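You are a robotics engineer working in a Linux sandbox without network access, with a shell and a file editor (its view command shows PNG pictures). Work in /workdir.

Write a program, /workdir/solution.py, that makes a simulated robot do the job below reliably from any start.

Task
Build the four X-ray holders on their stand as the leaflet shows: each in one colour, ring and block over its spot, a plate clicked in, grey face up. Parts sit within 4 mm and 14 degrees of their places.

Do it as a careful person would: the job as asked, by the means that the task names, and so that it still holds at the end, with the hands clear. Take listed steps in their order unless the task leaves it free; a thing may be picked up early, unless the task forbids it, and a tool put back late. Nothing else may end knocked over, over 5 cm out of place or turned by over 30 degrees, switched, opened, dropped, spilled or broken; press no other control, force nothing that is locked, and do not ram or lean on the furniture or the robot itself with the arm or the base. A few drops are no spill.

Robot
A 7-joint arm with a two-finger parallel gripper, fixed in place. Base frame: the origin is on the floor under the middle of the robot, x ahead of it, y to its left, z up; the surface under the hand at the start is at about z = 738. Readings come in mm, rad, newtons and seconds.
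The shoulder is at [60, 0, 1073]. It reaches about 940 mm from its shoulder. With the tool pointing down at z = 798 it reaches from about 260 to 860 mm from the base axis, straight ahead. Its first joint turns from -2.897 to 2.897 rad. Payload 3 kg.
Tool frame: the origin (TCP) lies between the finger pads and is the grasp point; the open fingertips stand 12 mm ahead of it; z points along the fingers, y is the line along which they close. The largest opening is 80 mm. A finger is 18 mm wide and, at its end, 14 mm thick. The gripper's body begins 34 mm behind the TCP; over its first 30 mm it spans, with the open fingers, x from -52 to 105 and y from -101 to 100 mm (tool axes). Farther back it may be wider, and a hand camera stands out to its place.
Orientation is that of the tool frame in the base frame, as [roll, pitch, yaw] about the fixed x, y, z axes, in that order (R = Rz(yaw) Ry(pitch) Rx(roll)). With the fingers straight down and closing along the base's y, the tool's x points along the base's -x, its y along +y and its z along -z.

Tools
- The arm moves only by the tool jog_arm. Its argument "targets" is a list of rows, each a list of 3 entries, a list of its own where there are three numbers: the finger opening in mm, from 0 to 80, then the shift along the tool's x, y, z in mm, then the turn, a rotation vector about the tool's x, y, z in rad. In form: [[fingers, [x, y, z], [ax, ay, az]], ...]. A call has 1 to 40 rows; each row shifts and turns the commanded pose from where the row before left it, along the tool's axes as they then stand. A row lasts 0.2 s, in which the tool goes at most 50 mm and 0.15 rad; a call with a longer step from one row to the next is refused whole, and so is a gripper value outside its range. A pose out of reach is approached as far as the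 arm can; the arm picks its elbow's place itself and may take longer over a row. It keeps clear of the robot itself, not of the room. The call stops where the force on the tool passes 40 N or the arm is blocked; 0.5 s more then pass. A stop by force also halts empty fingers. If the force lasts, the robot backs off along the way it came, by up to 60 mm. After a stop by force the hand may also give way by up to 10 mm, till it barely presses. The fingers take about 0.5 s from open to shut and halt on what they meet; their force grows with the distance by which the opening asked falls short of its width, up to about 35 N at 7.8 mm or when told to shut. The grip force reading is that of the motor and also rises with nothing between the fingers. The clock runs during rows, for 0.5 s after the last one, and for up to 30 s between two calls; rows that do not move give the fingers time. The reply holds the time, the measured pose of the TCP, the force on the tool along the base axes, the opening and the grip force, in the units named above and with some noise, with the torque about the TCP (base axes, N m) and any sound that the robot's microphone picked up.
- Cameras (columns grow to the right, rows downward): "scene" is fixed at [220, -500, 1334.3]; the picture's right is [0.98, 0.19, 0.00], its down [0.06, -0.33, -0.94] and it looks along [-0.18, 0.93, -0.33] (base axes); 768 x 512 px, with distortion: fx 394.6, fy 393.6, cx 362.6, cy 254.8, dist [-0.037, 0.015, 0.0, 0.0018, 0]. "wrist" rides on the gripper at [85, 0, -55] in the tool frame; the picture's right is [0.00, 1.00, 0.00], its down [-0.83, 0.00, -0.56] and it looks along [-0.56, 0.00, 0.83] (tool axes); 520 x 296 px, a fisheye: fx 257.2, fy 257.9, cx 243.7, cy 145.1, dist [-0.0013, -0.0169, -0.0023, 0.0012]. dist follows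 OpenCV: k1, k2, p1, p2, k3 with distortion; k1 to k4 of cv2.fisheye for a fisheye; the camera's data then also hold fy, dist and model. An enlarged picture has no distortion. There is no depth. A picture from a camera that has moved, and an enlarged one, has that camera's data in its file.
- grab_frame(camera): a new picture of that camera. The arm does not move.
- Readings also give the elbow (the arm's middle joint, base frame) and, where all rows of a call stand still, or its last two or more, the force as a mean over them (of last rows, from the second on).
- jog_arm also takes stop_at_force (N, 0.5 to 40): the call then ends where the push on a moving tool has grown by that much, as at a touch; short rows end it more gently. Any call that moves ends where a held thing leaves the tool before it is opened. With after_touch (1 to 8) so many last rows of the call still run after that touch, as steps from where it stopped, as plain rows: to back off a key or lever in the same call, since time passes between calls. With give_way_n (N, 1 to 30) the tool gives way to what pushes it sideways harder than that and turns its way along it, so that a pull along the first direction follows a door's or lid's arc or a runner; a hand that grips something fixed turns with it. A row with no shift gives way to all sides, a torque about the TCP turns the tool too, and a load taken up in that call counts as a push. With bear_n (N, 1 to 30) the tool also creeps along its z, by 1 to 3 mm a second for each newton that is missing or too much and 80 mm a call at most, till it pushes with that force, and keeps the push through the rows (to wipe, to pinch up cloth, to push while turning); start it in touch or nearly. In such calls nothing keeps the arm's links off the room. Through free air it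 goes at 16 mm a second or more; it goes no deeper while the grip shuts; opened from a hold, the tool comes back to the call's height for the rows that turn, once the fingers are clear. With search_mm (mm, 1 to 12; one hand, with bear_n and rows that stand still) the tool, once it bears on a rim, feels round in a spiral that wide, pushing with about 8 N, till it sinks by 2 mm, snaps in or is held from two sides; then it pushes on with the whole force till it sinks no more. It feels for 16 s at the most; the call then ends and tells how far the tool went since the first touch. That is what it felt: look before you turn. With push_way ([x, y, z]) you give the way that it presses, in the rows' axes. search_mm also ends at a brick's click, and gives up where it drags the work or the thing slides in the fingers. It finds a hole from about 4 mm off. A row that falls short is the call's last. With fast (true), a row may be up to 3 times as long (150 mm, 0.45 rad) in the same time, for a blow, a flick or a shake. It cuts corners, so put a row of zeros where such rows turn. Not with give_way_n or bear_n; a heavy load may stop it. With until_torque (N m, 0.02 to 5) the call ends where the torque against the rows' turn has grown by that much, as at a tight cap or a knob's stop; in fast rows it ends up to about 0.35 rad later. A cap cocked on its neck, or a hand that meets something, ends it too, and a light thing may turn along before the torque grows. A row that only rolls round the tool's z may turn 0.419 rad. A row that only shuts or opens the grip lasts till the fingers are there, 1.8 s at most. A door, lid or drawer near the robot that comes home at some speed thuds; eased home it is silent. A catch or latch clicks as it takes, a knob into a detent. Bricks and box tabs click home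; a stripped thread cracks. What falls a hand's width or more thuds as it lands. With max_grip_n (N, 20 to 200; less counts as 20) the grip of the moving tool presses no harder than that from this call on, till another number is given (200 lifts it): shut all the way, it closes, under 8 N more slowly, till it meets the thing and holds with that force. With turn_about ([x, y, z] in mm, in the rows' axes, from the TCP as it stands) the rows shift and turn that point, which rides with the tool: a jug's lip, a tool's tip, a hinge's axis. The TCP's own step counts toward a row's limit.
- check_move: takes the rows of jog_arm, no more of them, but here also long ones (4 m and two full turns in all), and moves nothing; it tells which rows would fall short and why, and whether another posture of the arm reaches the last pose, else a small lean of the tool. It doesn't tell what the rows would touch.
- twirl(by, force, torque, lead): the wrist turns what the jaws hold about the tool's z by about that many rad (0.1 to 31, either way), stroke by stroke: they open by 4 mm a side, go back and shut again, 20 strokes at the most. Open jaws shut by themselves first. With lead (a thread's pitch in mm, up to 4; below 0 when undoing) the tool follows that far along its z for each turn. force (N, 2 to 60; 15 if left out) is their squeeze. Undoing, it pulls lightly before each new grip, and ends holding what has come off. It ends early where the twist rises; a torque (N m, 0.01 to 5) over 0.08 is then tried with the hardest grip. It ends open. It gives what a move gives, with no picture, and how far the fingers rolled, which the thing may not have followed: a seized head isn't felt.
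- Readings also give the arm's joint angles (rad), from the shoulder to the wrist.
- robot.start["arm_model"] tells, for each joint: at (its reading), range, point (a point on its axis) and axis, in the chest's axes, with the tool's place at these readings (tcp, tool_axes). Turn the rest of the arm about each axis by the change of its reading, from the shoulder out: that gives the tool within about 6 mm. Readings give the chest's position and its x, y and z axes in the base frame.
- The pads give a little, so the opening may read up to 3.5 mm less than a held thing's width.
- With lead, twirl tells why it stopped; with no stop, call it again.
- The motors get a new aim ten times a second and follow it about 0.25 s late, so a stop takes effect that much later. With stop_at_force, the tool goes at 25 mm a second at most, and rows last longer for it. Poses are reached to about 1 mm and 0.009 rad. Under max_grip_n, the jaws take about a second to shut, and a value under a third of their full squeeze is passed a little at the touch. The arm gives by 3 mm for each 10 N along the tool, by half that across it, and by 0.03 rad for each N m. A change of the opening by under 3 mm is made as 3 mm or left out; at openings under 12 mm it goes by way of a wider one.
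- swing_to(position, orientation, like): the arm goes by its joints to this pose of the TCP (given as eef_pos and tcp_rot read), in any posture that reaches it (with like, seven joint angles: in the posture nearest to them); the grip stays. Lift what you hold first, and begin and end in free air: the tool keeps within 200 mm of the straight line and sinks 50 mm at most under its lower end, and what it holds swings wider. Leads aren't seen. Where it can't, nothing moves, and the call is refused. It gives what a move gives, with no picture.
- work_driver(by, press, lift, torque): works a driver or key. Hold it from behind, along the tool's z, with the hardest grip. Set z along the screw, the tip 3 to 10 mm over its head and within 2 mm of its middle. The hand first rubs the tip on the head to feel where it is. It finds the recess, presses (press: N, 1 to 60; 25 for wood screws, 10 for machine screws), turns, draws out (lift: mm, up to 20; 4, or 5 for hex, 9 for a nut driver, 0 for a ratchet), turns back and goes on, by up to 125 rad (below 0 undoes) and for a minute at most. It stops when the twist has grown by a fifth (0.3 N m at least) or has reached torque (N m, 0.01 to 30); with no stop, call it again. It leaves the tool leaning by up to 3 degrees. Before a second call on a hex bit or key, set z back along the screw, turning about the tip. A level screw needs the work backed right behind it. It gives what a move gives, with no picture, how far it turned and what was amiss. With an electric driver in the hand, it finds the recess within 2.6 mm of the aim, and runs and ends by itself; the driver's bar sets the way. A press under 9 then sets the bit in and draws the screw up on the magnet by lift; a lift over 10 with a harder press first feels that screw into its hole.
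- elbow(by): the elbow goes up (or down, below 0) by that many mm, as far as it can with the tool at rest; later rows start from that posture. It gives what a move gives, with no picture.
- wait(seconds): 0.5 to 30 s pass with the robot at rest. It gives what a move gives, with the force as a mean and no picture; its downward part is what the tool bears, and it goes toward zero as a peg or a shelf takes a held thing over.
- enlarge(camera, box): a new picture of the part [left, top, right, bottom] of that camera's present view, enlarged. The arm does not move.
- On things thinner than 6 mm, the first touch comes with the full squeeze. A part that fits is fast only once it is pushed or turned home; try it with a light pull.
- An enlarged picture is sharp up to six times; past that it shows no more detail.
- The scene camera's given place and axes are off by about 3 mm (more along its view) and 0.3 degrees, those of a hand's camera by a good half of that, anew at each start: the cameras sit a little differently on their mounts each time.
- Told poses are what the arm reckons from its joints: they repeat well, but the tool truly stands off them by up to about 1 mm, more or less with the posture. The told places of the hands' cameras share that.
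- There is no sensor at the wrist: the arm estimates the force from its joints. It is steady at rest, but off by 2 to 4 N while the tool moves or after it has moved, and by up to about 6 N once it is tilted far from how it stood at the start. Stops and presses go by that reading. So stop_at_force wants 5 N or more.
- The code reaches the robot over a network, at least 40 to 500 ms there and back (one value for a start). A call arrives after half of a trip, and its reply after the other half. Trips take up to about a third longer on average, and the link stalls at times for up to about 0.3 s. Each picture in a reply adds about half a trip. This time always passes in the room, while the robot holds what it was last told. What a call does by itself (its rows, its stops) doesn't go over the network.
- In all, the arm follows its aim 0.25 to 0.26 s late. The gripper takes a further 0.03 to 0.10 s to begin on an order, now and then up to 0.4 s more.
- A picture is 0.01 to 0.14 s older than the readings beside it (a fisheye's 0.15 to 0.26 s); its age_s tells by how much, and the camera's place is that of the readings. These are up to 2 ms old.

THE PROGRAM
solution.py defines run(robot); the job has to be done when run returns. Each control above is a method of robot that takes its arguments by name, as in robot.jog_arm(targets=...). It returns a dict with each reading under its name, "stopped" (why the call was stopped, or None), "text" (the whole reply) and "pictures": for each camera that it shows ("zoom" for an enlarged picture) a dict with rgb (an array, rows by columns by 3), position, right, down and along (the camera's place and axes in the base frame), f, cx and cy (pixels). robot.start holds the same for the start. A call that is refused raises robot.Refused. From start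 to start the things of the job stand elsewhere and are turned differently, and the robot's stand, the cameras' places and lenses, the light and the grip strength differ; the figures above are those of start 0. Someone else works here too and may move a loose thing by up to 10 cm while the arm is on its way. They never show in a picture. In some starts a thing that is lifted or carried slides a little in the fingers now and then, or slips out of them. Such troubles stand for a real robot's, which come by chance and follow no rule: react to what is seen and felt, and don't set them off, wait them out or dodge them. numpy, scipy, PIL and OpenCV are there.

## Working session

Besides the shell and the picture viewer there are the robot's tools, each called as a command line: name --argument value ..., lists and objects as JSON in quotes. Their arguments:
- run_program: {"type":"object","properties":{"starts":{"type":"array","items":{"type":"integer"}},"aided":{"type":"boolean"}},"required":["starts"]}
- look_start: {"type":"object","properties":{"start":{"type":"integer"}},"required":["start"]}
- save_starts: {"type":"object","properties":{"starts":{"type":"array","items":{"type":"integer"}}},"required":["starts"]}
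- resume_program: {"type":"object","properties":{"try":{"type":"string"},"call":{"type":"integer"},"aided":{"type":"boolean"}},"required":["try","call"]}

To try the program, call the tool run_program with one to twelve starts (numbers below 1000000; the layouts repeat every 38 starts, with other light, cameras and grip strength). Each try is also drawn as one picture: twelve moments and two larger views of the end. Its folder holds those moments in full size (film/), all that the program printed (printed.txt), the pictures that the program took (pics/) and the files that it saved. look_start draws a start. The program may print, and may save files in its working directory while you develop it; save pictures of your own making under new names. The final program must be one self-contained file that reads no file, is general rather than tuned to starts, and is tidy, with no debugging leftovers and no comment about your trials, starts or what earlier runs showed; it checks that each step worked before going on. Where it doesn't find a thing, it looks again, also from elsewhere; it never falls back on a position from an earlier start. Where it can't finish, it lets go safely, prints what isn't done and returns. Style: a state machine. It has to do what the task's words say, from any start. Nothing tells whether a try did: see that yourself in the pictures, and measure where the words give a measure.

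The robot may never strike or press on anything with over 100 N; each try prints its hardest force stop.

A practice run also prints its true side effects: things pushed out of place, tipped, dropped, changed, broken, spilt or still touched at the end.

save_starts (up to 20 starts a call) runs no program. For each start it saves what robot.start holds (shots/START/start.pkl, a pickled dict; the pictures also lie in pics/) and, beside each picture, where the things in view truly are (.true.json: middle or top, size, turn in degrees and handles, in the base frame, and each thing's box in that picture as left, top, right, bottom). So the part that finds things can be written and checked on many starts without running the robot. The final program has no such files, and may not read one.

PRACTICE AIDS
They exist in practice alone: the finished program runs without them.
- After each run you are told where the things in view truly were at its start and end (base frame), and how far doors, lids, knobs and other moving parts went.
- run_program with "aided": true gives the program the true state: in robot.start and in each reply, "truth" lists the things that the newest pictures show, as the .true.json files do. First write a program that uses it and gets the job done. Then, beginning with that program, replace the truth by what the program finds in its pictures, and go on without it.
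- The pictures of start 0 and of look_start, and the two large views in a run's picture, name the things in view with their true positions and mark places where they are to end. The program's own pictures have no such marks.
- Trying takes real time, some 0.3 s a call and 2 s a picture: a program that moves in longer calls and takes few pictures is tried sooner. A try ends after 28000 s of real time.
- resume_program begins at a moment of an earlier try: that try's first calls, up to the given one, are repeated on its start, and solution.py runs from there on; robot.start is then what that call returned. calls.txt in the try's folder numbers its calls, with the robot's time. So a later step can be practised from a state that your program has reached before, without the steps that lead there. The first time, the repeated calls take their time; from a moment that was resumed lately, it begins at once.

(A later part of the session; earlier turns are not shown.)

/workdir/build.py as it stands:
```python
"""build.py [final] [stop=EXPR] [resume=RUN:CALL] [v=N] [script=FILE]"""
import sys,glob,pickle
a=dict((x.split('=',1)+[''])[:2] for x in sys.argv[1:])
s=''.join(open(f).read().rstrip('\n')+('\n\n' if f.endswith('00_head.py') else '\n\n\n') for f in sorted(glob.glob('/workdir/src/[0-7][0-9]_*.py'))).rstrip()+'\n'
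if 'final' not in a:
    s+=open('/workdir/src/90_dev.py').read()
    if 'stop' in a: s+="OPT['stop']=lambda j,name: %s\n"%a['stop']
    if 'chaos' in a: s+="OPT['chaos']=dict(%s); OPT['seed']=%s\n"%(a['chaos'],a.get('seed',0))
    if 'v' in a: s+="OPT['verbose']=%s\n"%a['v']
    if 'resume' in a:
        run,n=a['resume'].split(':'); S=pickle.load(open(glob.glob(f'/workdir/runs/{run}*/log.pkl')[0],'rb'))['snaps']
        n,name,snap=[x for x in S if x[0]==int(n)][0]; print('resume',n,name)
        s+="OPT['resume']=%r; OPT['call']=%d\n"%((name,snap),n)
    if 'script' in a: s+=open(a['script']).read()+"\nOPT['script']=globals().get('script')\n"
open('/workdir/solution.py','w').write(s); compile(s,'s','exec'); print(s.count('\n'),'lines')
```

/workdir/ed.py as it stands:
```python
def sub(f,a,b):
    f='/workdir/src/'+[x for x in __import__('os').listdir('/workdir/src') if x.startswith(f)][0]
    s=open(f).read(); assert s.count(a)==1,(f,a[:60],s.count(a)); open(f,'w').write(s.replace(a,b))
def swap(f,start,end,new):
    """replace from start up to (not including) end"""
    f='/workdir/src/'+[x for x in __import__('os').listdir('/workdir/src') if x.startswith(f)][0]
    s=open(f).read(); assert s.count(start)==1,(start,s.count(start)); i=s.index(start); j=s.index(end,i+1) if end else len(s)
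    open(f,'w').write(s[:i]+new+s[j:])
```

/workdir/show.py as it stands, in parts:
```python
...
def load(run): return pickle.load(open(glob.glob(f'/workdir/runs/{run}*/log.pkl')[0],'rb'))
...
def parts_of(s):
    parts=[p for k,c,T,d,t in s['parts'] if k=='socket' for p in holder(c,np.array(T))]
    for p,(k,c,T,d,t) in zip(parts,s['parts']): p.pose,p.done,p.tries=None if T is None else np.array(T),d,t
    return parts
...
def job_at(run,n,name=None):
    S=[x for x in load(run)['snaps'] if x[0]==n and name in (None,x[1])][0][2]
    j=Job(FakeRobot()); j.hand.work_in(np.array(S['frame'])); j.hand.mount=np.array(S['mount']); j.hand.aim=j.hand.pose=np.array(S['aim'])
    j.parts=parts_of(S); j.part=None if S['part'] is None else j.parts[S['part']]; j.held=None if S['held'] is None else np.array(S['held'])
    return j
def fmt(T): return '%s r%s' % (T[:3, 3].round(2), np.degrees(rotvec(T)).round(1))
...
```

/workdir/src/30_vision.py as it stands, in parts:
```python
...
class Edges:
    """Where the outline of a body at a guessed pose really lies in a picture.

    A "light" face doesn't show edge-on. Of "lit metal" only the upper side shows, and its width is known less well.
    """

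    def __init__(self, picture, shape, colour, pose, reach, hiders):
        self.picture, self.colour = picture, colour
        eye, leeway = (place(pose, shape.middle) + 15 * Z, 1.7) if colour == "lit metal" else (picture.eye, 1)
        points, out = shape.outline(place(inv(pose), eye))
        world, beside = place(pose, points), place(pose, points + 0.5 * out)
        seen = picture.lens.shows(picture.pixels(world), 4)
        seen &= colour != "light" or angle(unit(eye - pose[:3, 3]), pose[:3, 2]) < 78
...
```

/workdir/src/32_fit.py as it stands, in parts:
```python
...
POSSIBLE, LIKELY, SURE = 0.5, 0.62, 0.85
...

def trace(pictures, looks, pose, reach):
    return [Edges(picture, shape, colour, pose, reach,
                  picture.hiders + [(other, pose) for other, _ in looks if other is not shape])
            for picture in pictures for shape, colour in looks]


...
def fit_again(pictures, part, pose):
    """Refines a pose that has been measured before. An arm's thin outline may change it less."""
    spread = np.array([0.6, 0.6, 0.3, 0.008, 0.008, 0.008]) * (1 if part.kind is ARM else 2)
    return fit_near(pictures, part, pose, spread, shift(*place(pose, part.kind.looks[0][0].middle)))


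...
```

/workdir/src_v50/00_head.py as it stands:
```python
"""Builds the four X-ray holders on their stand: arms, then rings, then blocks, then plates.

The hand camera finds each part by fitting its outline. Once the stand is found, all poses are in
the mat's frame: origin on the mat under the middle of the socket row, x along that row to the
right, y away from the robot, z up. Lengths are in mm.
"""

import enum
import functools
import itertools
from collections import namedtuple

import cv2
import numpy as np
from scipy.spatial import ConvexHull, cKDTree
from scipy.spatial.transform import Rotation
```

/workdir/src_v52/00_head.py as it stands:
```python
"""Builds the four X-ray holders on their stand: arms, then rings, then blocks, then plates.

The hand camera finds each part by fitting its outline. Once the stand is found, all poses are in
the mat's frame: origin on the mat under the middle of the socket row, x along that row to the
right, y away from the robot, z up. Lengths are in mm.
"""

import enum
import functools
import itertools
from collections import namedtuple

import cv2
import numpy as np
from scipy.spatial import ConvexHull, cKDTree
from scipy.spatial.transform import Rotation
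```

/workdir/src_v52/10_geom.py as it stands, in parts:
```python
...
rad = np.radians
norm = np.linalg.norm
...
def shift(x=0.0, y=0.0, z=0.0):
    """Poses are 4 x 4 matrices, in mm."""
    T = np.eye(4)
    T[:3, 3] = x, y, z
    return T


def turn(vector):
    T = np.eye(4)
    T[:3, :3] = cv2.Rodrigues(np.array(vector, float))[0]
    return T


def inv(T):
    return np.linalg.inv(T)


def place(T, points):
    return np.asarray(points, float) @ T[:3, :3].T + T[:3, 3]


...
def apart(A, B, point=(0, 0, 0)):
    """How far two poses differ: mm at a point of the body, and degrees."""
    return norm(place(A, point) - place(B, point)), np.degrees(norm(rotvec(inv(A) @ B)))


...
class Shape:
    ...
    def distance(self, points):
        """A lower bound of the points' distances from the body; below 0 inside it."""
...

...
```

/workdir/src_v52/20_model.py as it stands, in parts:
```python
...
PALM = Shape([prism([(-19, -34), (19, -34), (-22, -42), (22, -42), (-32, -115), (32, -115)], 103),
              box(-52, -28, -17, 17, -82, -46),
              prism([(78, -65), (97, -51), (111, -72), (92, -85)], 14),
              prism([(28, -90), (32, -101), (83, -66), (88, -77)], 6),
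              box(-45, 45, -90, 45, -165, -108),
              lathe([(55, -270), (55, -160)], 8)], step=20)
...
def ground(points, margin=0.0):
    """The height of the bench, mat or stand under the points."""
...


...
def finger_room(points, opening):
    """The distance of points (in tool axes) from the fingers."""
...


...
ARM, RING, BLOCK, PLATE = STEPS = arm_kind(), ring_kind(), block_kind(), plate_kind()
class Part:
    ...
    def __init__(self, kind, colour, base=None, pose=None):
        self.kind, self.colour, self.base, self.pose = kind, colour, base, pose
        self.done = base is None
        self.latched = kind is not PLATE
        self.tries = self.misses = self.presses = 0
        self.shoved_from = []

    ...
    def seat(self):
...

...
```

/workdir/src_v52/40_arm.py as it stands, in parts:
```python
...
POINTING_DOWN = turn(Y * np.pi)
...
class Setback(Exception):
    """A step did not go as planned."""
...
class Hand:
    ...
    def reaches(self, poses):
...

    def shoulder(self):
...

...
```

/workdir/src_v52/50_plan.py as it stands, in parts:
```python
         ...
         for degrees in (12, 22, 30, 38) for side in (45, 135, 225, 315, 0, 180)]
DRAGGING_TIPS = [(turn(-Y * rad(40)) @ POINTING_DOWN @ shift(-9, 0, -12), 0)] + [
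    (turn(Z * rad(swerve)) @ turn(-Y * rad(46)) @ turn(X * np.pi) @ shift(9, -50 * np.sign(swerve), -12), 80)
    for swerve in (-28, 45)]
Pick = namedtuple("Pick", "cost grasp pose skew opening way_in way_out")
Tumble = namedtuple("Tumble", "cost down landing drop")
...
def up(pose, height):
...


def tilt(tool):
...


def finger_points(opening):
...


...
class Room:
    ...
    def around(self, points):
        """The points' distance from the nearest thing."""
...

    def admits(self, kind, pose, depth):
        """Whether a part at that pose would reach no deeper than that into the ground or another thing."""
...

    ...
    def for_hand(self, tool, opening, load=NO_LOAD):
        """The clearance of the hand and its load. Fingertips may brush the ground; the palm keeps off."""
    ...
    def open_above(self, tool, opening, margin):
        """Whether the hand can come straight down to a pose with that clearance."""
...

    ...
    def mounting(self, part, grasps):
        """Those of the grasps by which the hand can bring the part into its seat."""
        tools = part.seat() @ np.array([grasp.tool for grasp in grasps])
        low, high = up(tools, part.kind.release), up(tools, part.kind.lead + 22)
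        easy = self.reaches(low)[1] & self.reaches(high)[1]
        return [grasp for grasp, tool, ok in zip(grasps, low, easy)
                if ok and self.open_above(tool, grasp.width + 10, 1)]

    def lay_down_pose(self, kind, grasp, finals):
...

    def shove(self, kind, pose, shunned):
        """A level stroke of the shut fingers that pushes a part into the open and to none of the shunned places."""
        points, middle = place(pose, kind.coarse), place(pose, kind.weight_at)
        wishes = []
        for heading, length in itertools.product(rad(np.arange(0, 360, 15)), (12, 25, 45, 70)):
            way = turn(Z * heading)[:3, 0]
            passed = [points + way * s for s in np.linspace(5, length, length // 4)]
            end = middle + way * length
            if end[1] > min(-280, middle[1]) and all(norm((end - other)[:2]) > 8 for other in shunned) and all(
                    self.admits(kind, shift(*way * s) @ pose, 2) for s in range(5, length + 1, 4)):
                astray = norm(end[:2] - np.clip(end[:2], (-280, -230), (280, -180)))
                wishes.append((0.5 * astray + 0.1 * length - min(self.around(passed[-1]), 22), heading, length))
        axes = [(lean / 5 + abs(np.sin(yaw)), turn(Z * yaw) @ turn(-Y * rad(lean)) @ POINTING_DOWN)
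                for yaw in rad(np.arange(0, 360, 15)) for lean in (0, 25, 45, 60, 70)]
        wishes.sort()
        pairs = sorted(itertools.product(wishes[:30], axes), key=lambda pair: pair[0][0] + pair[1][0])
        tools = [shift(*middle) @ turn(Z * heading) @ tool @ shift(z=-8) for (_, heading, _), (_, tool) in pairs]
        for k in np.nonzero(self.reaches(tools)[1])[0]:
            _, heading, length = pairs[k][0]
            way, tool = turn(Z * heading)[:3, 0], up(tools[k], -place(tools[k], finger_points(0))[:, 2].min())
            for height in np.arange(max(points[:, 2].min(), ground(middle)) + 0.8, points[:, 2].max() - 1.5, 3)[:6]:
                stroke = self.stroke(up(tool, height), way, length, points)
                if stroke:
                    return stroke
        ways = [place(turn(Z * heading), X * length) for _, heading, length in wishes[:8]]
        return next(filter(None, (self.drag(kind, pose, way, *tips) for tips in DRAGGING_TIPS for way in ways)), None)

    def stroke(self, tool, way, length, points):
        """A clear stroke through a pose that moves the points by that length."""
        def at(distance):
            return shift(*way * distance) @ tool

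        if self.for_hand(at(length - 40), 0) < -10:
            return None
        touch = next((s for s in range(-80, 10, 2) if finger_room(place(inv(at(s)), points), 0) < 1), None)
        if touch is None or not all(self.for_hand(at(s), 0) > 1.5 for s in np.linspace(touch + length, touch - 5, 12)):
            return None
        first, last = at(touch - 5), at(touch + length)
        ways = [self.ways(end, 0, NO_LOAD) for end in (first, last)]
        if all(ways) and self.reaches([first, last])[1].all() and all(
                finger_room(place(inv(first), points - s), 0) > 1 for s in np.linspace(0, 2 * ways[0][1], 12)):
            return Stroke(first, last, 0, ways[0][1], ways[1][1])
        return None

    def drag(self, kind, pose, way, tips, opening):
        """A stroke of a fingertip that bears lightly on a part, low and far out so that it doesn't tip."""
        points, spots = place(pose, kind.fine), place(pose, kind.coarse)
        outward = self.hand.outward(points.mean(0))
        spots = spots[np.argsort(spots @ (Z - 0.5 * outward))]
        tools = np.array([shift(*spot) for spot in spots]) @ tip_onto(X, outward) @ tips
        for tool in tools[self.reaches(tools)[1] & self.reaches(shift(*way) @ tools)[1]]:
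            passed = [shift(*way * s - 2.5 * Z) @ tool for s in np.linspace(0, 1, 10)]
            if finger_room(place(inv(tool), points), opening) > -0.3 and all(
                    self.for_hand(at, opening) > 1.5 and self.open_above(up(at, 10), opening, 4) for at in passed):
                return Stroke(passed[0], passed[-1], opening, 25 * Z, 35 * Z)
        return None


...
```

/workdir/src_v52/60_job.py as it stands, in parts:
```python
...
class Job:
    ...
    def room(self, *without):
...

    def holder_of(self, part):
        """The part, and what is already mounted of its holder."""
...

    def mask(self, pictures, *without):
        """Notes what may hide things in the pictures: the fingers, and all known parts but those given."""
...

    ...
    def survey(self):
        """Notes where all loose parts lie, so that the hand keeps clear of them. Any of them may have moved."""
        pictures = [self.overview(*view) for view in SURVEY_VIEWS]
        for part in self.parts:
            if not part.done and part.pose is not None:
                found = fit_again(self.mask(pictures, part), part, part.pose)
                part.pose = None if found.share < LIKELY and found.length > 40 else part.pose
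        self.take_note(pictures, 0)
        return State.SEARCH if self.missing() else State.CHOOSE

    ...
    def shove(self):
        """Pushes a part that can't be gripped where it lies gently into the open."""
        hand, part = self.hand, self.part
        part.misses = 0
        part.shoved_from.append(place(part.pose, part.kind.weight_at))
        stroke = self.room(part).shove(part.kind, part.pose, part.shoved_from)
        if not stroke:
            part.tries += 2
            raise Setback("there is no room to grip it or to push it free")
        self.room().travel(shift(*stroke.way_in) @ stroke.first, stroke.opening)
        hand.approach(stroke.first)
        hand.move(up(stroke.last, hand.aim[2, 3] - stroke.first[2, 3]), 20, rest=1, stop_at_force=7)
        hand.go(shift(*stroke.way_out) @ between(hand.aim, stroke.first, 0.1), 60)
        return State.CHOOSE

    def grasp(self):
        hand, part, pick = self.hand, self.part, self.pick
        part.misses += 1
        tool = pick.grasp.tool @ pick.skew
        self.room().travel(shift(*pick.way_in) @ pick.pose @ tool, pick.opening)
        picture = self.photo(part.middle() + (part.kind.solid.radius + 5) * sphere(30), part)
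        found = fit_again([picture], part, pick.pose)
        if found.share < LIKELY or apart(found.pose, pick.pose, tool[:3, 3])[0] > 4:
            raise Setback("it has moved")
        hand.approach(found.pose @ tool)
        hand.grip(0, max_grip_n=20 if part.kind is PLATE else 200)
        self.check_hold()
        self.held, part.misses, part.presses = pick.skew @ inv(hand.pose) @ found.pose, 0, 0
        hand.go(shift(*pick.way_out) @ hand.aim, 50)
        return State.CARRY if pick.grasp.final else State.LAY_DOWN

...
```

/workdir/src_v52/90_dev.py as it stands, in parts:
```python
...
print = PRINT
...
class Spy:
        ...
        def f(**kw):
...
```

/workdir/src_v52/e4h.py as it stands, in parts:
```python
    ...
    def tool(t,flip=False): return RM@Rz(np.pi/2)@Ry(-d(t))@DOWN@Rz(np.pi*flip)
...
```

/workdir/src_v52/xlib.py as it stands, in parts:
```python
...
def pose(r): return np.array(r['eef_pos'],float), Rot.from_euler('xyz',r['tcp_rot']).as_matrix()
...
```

```bash
cd /workdir && export OMP_NUM_THREADS=1 OPENBLAS_NUM_THREADS=1; cat > tmp/e.py <<'E'
from ed import *
sub('32','''def trace(pictures, looks, pose, reach):''','''def is_gone(found):
    """Whether enough of the outline was in view to tell that the body isn't there."""
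    return found.share < LIKELY and found.length > 40


def trace(pictures, looks, pose, reach):''')
sub('60','''            if not part.done and part.pose is not None:
                found = fit_again(self.mask(pictures, part), part, part.pose)
                part.pose = None if found.share < LIKELY and found.length > 40 else part.pose
''','''            if not part.done and part.pose is not None:
                part.pose = None if is_gone(fit_again(self.mask(pictures, part), part, part.pose)) else part.pose
''')
sub('60','''        if found.share < LIKELY or apart(found.pose, pick.pose, tool[:3, 3])[0] > 4:''','''        if is_gone(found) or apart(found.pose, pick.pose, tool[:3, 3])[0] > 4:''')
sub('50','''        return [grasp for grasp, tool, ok in zip(grasps, low, easy)
                if ok and self.open_above(tool, grasp.width + 10, 1)]
''','''        base = place(part.base.pose, part.base.kind.fine)
        return [grasp for grasp, tool, ok in zip(grasps, low, easy) if ok and self.open_above(tool, grasp.width + 10, 1)
                and finger_room(place(inv(tool), base), grasp.width + 4) > 0.5]
''')
sub('30','''    A "light" face doesn't show edge-on. Of "lit metal" only the upper side shows, and its width is known less well.
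''','''    A "light" face doesn't show edge-on. A "dark" body may be a little lighter than its own shadow.
    Of "lit metal" only the upper side shows, and its width is known less well.
''')
E
./py tmp/e.py; cat > tmp/m.py <<'E'
from show import *
np.set_printoptions(precision=1,suppress=True,linewidth=200)
import collections
for run in ['047_start130','047_start133','045_start123','045_start127','050_start153','050_start156']:
    S=load(run)['snaps']; out=collections.defaultdict(list)
    for n,name,s in S:
        if name=='INSERT':
            P=parts_of(s); p=P[s['part']]; tool=up(p.seat()@inv(np.array(s['held'])),p.kind.release)
            out[p.kind.name].append(round(finger_room(place(inv(tool)@p.base.pose,p.base.kind.fine),s['width']+4),1))
    print(run,{k:np.array(v) for k,v in out.items()})
j=job_at('053_start155',1212,'PLAN'); p=j.part
for g in j.room(*j.holder_of(p)).mounting(p,[g for g in PLATE.grasps if g.final]): print(place(g.tool,3*Z),round(tilt(g.tool)),end='; ')
L=load('050_start152')['log']; print([(i,e['n']) for i,e in enumerate(L) if 939<e['n']<975])
E
./py tmp/m.py; grep -A2 "^LOCATE the .* plate calls 9[3-7]" runs/050_start152/detail.txt | cut -c1-150
```

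```text
047_start130 {'arm': array([68.3, 67.9, 65.2, 66.3]), 'ring': array([6. , 5.9, 6. , 6.1]), 'block': array([10.8, 10.9, 11. , 10.9]), 'plate': array([3.3, 3.3, 3.3, 3.3])}
047_start133 {'arm': array([65.5, 66.4, 64.6, 64.8]), 'ring': array([6. , 5.9, 5.8, 5.9]), 'block': array([11.1, 11. , 11.1, 11.1]), 'plate': array([3.5, 3.5, 3.5, 3.5])}
045_start123 {'arm': array([67.6, 68.8, 66.5, 66.3]), 'ring': array([5.5, 5.7, 6. , 5.8]), 'block': array([10.4, 10.3, 10.4, 10.3]), 'plate': array([2.7, 2.7, 2.7, 2.7])}
045_start127 {'arm': array([67.5, 67.3, 67.3, 66.8]), 'ring': array([6. , 6. , 5.5, 6. ]), 'block': array([10.8, 10.8, 10.8, 10.8]), 'plate': array([3.3, 3.2, 3.3, 3.2])}
050_start153 {'arm': array([65.4, 65.3, 65.5, 65.7]), 'ring': array([5.7, 6.1, 5.6]), 'block': array([10.5, 10.6, 10.7, 10.6]), 'plate': array([3. , 3.1, 3.1, 3. ])}
050_start156 {'arm': array([65.5, 64.8, 62.9]), 'ring': array([5.3, 5.7, 6. , 5.7]), 'block': array([10.6, 10.6, 10.6, 10.6]), 'plate': array([3.1, 3. , 3. ])}
[0.  0.4 3.5] 6; [0.  0.  3.5] 0; [ 0.  -0.4  3.5] 6; [ 0.  -0.7  3.4] 12; [ 0.  -1.1  3.3] 18; [0. 0. 0.] 6; [0. 0. 0.] 0; [0. 0. 0.] 6; [0. 0. 0.] 12; [0. 0. 0.] 18; [0.  0.6 6. ] 6; [0. 0. 6.] 0; [ 0.  -0.6  6. ] 6; [ 0.  -1.2  5.9] 12; [ 0.  -1.9  5.7] 18; [0.  0.8 7.5] 6; [0.  0.  7.5] 0; [ 0.  -0.8  7.5] 6; [ 0.  -1.6  7.3] 12; [ 0.  -2.3  7.1] 18; [0.  4.5 8.8] 18; [ 0.   5.1 10.1] 18; [(205, 942), (206, 945), (207, 955), (208, 958), (209, 968), (210, 971)]
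LOCATE the teal holder's plate calls 939-945 t1580 cpu 0.2
    fit light plate pics [206, 205] x1 share 1.00 n279 [ -71.41 -107.69    1.26] r[   0.     0.2 -143.1]
    TRUTH [ -71.3 -108.2    0.9] tilt 0 mine [ -71.4 -107.7    1.6]
--
LOCATE the teal holder's plate calls 951-958 t1606 cpu 0.2
    fit light plate pics [208, 207] x1 share 1.00 n296 [-70.75 -98.55   1.78] r[  -0.    -0.2 -140.8]
    TRUTH [-71.3 -98.3   0.9] tilt 0 mine [-70.8 -98.6   1.8]
--
LOCATE the teal holder's plate calls 964-971 t1634 cpu 0.6
    fit light plate pics [210, 209] x2 share 1.00 n308 [-84.35 -98.36   1.07] r[   0.1    0.4 -142.4]
    fit dark plate pics [210] x2 share 0.75 n208 [ -89.31 -119.55   24.25] r[ 96.4 -13.3 -44.8]
--
LOCATE the teal holder's plate calls 973-979 t1654 cpu 0.2
    fit light plate pics [212, 211] x1 share 1.00 n308 [-83.97 -98.87   2.12] r[   0.3   -0.4 -142.5]
    TRUTH [-84.7 -99.    0.9] tilt 0 mine [-84.  -98.9   2.1]
```

```bash
cd /workdir && export OMP_NUM_THREADS=1 OPENBLAS_NUM_THREADS=1; ./py show.py 050_start152 205,207,209,210 4 0.7; cat > tmp/m.py <<'E'
from show import *
np.set_printoptions(precision=1,suppress=True,linewidth=200)
for n in (945,958,971):
    j=job_at('050_start152',n,'PLAN'); p=j.part; room=j.room(p); kind=p.kind; pose=p.pose
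    print(n,fmt(pose),'shoulder',j.hand.shoulder())
    res=[]
    for sym in kind.symmetries:
        for g in kind.grasps:
            t=pose@sym@g.tool
            if tilt(t)<75 and room.reaches(t)[1][0]:
                near=place(inv(t),room.points); f=place(t,finger_points(g.width+5))
                res.append((round(room.for_hand(t,g.width+5),1),g.width,round(tilt(t)),round(finger_room(near,g.width+5),1),round(PALM.distance(near).min()-3,1),round((f[:,2]-ground(f,1)).min()+1.8,1)))
    print(sorted(res)[::-1][:5])
    w=[]
    for h in range(0,360,15):
        way=turn(Z*rad(h))[:3,0]; s=0
        while s<80 and room.admits(kind,shift(*way*(s+4))@pose,2): s+=4
        w.append((h,s))
    print(w)
E
./py tmp/m.py
```

```text
945 [ -71.4 -107.7    1.6] r[   0.     0.2 -143.1] shoulder [ -48.2 -794.9  314.8]
[(np.float64(-2.3), 33, 48, np.float64(6.2), np.float64(-2.3), np.float64(1.9)), (np.float64(-2.3), 33, 48, np.float64(6.2), np.float64(-2.3), np.float64(1.9)), (np.float64(-2.5), 33, 48, np.float64(5.3), np.float64(-2.5), np.float64(1.9)), (np.float64(-2.5), 33, 48, np.float64(5.3), np.float64(-2.5), np.float64(1.9)), (np.float64(-3.4), 33, 48, np.float64(5.3), np.float64(-3.4), np.float64(0.5))]
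[(0, 4), (15, 8), (30, 20), (45, 12), (60, 8), (75, 8), (90, 8), (105, 8), (120, 8), (135, 12), (150, 20), (165, 36), (180, 44), (195, 64), (210, 68), (225, 24), (240, 28), (255, 16), (270, 24), (285, 16), (300, 80), (315, 8), (330, 16), (345, 8)]
958 [-70.8 -98.5   1.8] r[  -0.    -0.2 -140.8] shoulder [ -48.2 -794.9  314.8]
[(np.float64(-5.3), 33, 48, np.float64(8.1), np.float64(-5.3), np.float64(0.7)), (np.float64(-5.3), 33, 48, np.float64(8.1), np.float64(-5.3), np.float64(0.7)), (np.float64(-6.1), 33, 48, np.float64(7.6), np.float64(-6.1), np.float64(2.1)), (np.float64(-6.1), 33, 48, np.float64(7.6), np.float64(-6.1), np.float64(2.1)), (np.float64(-6.6), 33, 48, np.float64(6.4), np.float64(-6.6), np.float64(-4.1))]
[(0, 80), (15, 0), (30, 0), (45, 0), (60, 0), (75, 0), (90, 0), (105, 0), (120, 0), (135, 0), (150, 0), (165, 0), (180, 80), (195, 48), (210, 64), (225, 28), (240, 32), (255, 24), (270, 24), (285, 12), (300, 8), (315, 8), (330, 8), (345, 80)]
971 [-84.3 -98.4   1.6] r[   0.1    0.4 -142.4] shoulder [ -48.2 -794.9  314.8]
[(np.float64(-1.8), 33, 24, np.float64(1.3), np.float64(-1.6), np.float64(-1.8)), (np.float64(-1.8), 33, 24, np.float64(1.3), np.float64(-1.6), np.float64(-1.8)), (np.float64(-2.2), 33, 48, np.float64(1.5), np.float64(-2.2), np.float64(1.9)), (np.float64(-2.2), 33, 48, np.float64(1.5), np.float64(-2.2), np.float64(1.9)), (np.float64(-3.2), 33, 24, np.float64(0.5), np.float64(-1.6), np.float64(-3.2))]
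[(0, 80), (15, 0), (30, 0), (45, 0), (60, 0), (75, 0), (90, 0), (105, 0), (120, 0), (135, 0), (150, 0), (165, 0), (180, 80), (195, 28), (210, 52), (225, 56), (240, 28), (255, 24), (270, 80), (285, 24), (300, 28), (315, 80), (330, 20), (345, 28)]
```

View /workdir/tmp/a.png

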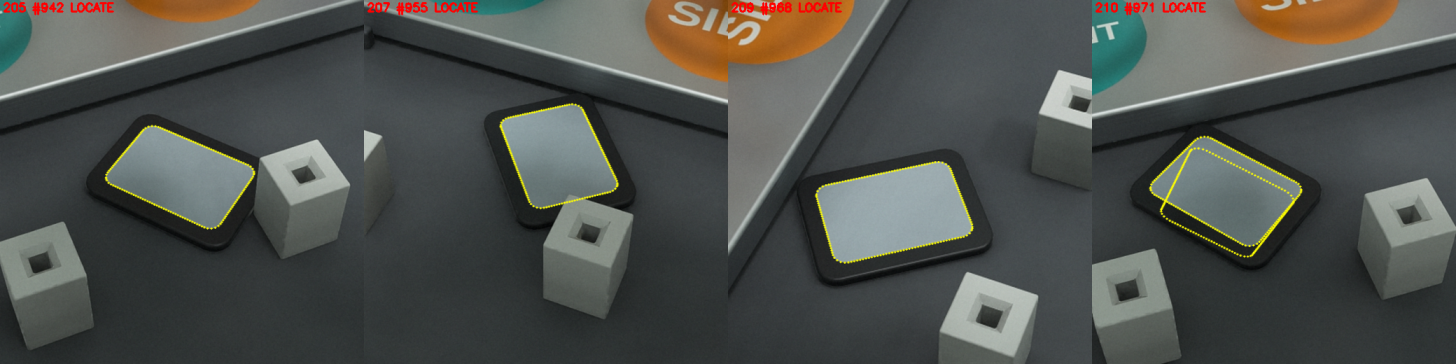

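```bash
cd /workdir && export OMP_NUM_THREADS=1 OPENBLAS_NUM_THREADS=1; rm -rf src_v53; cp -r src src_v53; cat > tmp/e.py <<'E'
from ed import *
swap('50','''DRAGGING_TIPS = ''','''Pick = namedtuple''','''DRAGGING_TIPS = [(turn(-Y * rad(lean)) @ POINTING_DOWN @ shift(-9, 0, -12), 0) for lean in (12, 40)] + [
    (turn(Z * rad(swerve)) @ turn(-Y * rad(46)) @ turn(X * np.pi) @ shift(9, -50 * np.sign(swerve), -12), 80)
    for swerve in (-28, 45)]
''')
swap('50','''    def shove(self, kind, pose, shunned):''','''    def stroke(self, tool, way, length, points):''','''    def shove(self, kind, pose, shunned):
        """A level stroke of the fingers that moves a part into the open and to none of the shunned places."""
        points, middle = place(pose, kind.coarse), place(pose, kind.weight_at)
        wishes = []
        for heading, length in itertools.product(rad(np.arange(0, 360, 15)), (12, 25, 45, 70)):
            way = turn(Z * heading)[:3, 0]
            end = middle + way * length
            if end[1] > min(-280, middle[1]) and all(norm((end - other)[:2]) > 8 for other in shunned) and all(
                    self.admits(kind, shift(*way * s) @ pose, 2) for s in range(5, length + 1, 4)):
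                astray = norm(end[:2] - np.clip(end[:2], (-280, -230), (280, -180)))
                room = min(self.around(points + way * length), 22)
                wishes.append((0.5 * astray + 0.1 * length - room, heading, length))
        wishes.sort()
        pushes = self.pushes(points, middle, wishes[:30])
        drags = (self.drag(kind, pose, place(turn(Z * heading), X * length), *tips)
                 for tips in DRAGGING_TIPS for _, heading, length in wishes[:8])
        strokes = itertools.chain(drags, pushes) if kind is PLATE else itertools.chain(pushes, drags)
        return next(filter(None, strokes), None)

    def pushes(self, points, middle, wishes):
        """Yields pushes of the shut fingers, or None where one isn't clear. A wish is a cost, heading and length."""
        axes = [(lean / 5 + abs(np.sin(yaw)), turn(Z * yaw) @ turn(-Y * rad(lean)) @ POINTING_DOWN)
                for yaw in rad(np.arange(0, 360, 15)) for lean in (0, 25, 45, 60, 70)]
        pairs = sorted(itertools.product(wishes, axes), key=lambda pair: pair[0][0] + pair[1][0])
        tools = [shift(*middle) @ turn(Z * heading) @ tool @ shift(z=-8) for (_, heading, _), (_, tool) in pairs]
        for k in np.nonzero(self.reaches(tools)[1])[0] if tools else []:
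            _, heading, length = pairs[k][0]
            way, tool = turn(Z * heading)[:3, 0], up(tools[k], -place(tools[k], finger_points(0))[:, 2].min())
            for height in np.arange(max(points[:, 2].min(), ground(middle)) + 0.8, points[:, 2].max() - 1.5, 3)[:6]:
                yield self.stroke(up(tool, height), way, length, points)

''')
swap('50','''        """A stroke of a fingertip that bears lightly''','''        tools = np.array([shift(*spot)''','''        """A stroke of a fingertip that bears lightly on a plate's middle, or low and far out on a part that may tip."""
        points, spots = place(pose, kind.fine), place(pose, kind.coarse)
        outward = self.hand.outward(points.mean(0))
        spots = spots[np.argsort(norm(spots - pose[:3, 3], axis=1) if kind is PLATE else spots @ (Z - 0.5 * outward))]
''')
sub('60','''        part.shoved_from.append(place(part.pose, part.kind.weight_at))
        stroke = self.room(part).shove(part.kind, part.pose, part.shoved_from)
        if not stroke:
            part.tries += 2
            raise Setback("there is no room to grip it or to push it free")
''','''        part.shunned.append(place(part.pose, part.kind.weight_at))
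        stroke = self.room(part).shove(part.kind, part.pose, part.shunned)
        if not stroke:
            part.tries += 2
            raise Setback("there is no room to grip it or to push it free")
        part.shunned.append(part.shunned[-1] + (stroke.last - stroke.first)[:3, 3])
''')
sub('60','''        """Pushes a part that can't be gripped where it lies gently into the open."""''','''        """Pushes a part that can't be gripped where it lies gently into the open, each time to a new place."""''')
sub('20','self.shoved_from = []','self.shunned = []')
E
./py tmp/e.py; cat > tmp/m.py <<'E'
from show import *
np.set_printoptions(precision=1,suppress=True,linewidth=200)
for run,n in [('050_start152',945),('050_start152',958),('050_start152',971),('050_start155',1198),('026_start11',1149),('024_start5',1133)]:
    n=min((x[0] for x in load(run)['snaps'] if x[1]=='PLAN'),key=lambda m:abs(m-n))
    j=job_at(run,n,'PLAN'); p=j.part; room=j.room(p); t=time.time()
    s=room.shove(p.kind,p.pose,[p.pose[:3,3]])
    print(run,n,fmt(p.pose),s and (s.first[:3,3],s.last[:3,3],round(tilt(s.first)),s.opening),'%.0fs'%(time.time()-t))
E
./py tmp/m.py; python3 build.py resume=050_start152:939
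```

```text
050_start152 945 [ -71.4 -107.7    1.6] r[   0.     0.2 -143.1] (array([ -82. , -147.3,   12.8]), array([ -77.6, -130.9,   12.8]), 0, 0) 5s
050_start152 958 [-70.8 -98.5   1.8] r[  -0.    -0.2 -140.8] (array([ -30.9, -101.8,   15.7]), array([ -47.9, -101.8,   15.7]), 25, 0) 4s
050_start152 971 [-84.3 -98.4   1.6] r[   0.1    0.4 -142.4] (array([ -79.8, -115.4,   13.9]), array([ -79.8, -185.4,   13.9]), 12, 0) 1s
050_start155 1199 [  60.8 -132.2    6.8] r[ 0.2 18.8  1.5] (array([   4.5, -146.3,   25.8]), array([  16.1, -189.8,   25.8]), 46, 80) 2s
026_start11 1149 [  89.4 -128.8    6.6] r[-10.8 -10.5  86.5] (array([  78. , -113.9,   21.5]), array([  86.5, -128.7,   21.5]), 25, 0) 15s
024_start5 1133 [  94.4 -136.2    6.9] r[ -0.2 -18.9   1.2] (array([ 111.3, -139.3,   24.2]), array([  88.8, -178.2,   24.2]), 12, 0) 1s
resume 939 CHOOSE
2011 lines
```

```bash
cd /workdir && ls && wc -l src/*.py && ls runs | tail -20
```

```text
build.py
chain.py
dbgfind.py
dev.py
dev2.py
drops.py
ed.py
endcheck.py
evfind.py
evsurvey.py
mc.py
mcfar.py
mk.sh
mont.py
pics
py
runs
seefind.py
shots
show.py
showlog.py
solution.py
src
src_v15
src_v23
src_v28
src_v32
src_v33
src_v40
src_v44
src_v50
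src_v52
src_v53
st.sh
start0
tmp
truth.py
    17 src/00_head.py
   178 src/10_geom.py
   247 src/20_model.py
   156 src/30_vision.py
   358 src/32_fit.py
   186 src/40_arm.py
   323 src/50_plan.py
   421 src/60_job.py
   120 src/90_dev.py
    18 src/e1.py
    40 src/e2.py
    12 src/e3.py
    36 src/e4.py
    19 src/e4h.py
     4 src/e5.py
    22 src/xkin.py
    67 src/xlib.py
  2224 total
047_start132
047_start133
047_start134
047_start135
047_start136
047_start137
047_start138
048_start131
048_start135
048_start138
049_start136
050_start152
050_start153
050_start154
050_start155
050_start156
050_start157
051_start155
052_start155
053_start155
```

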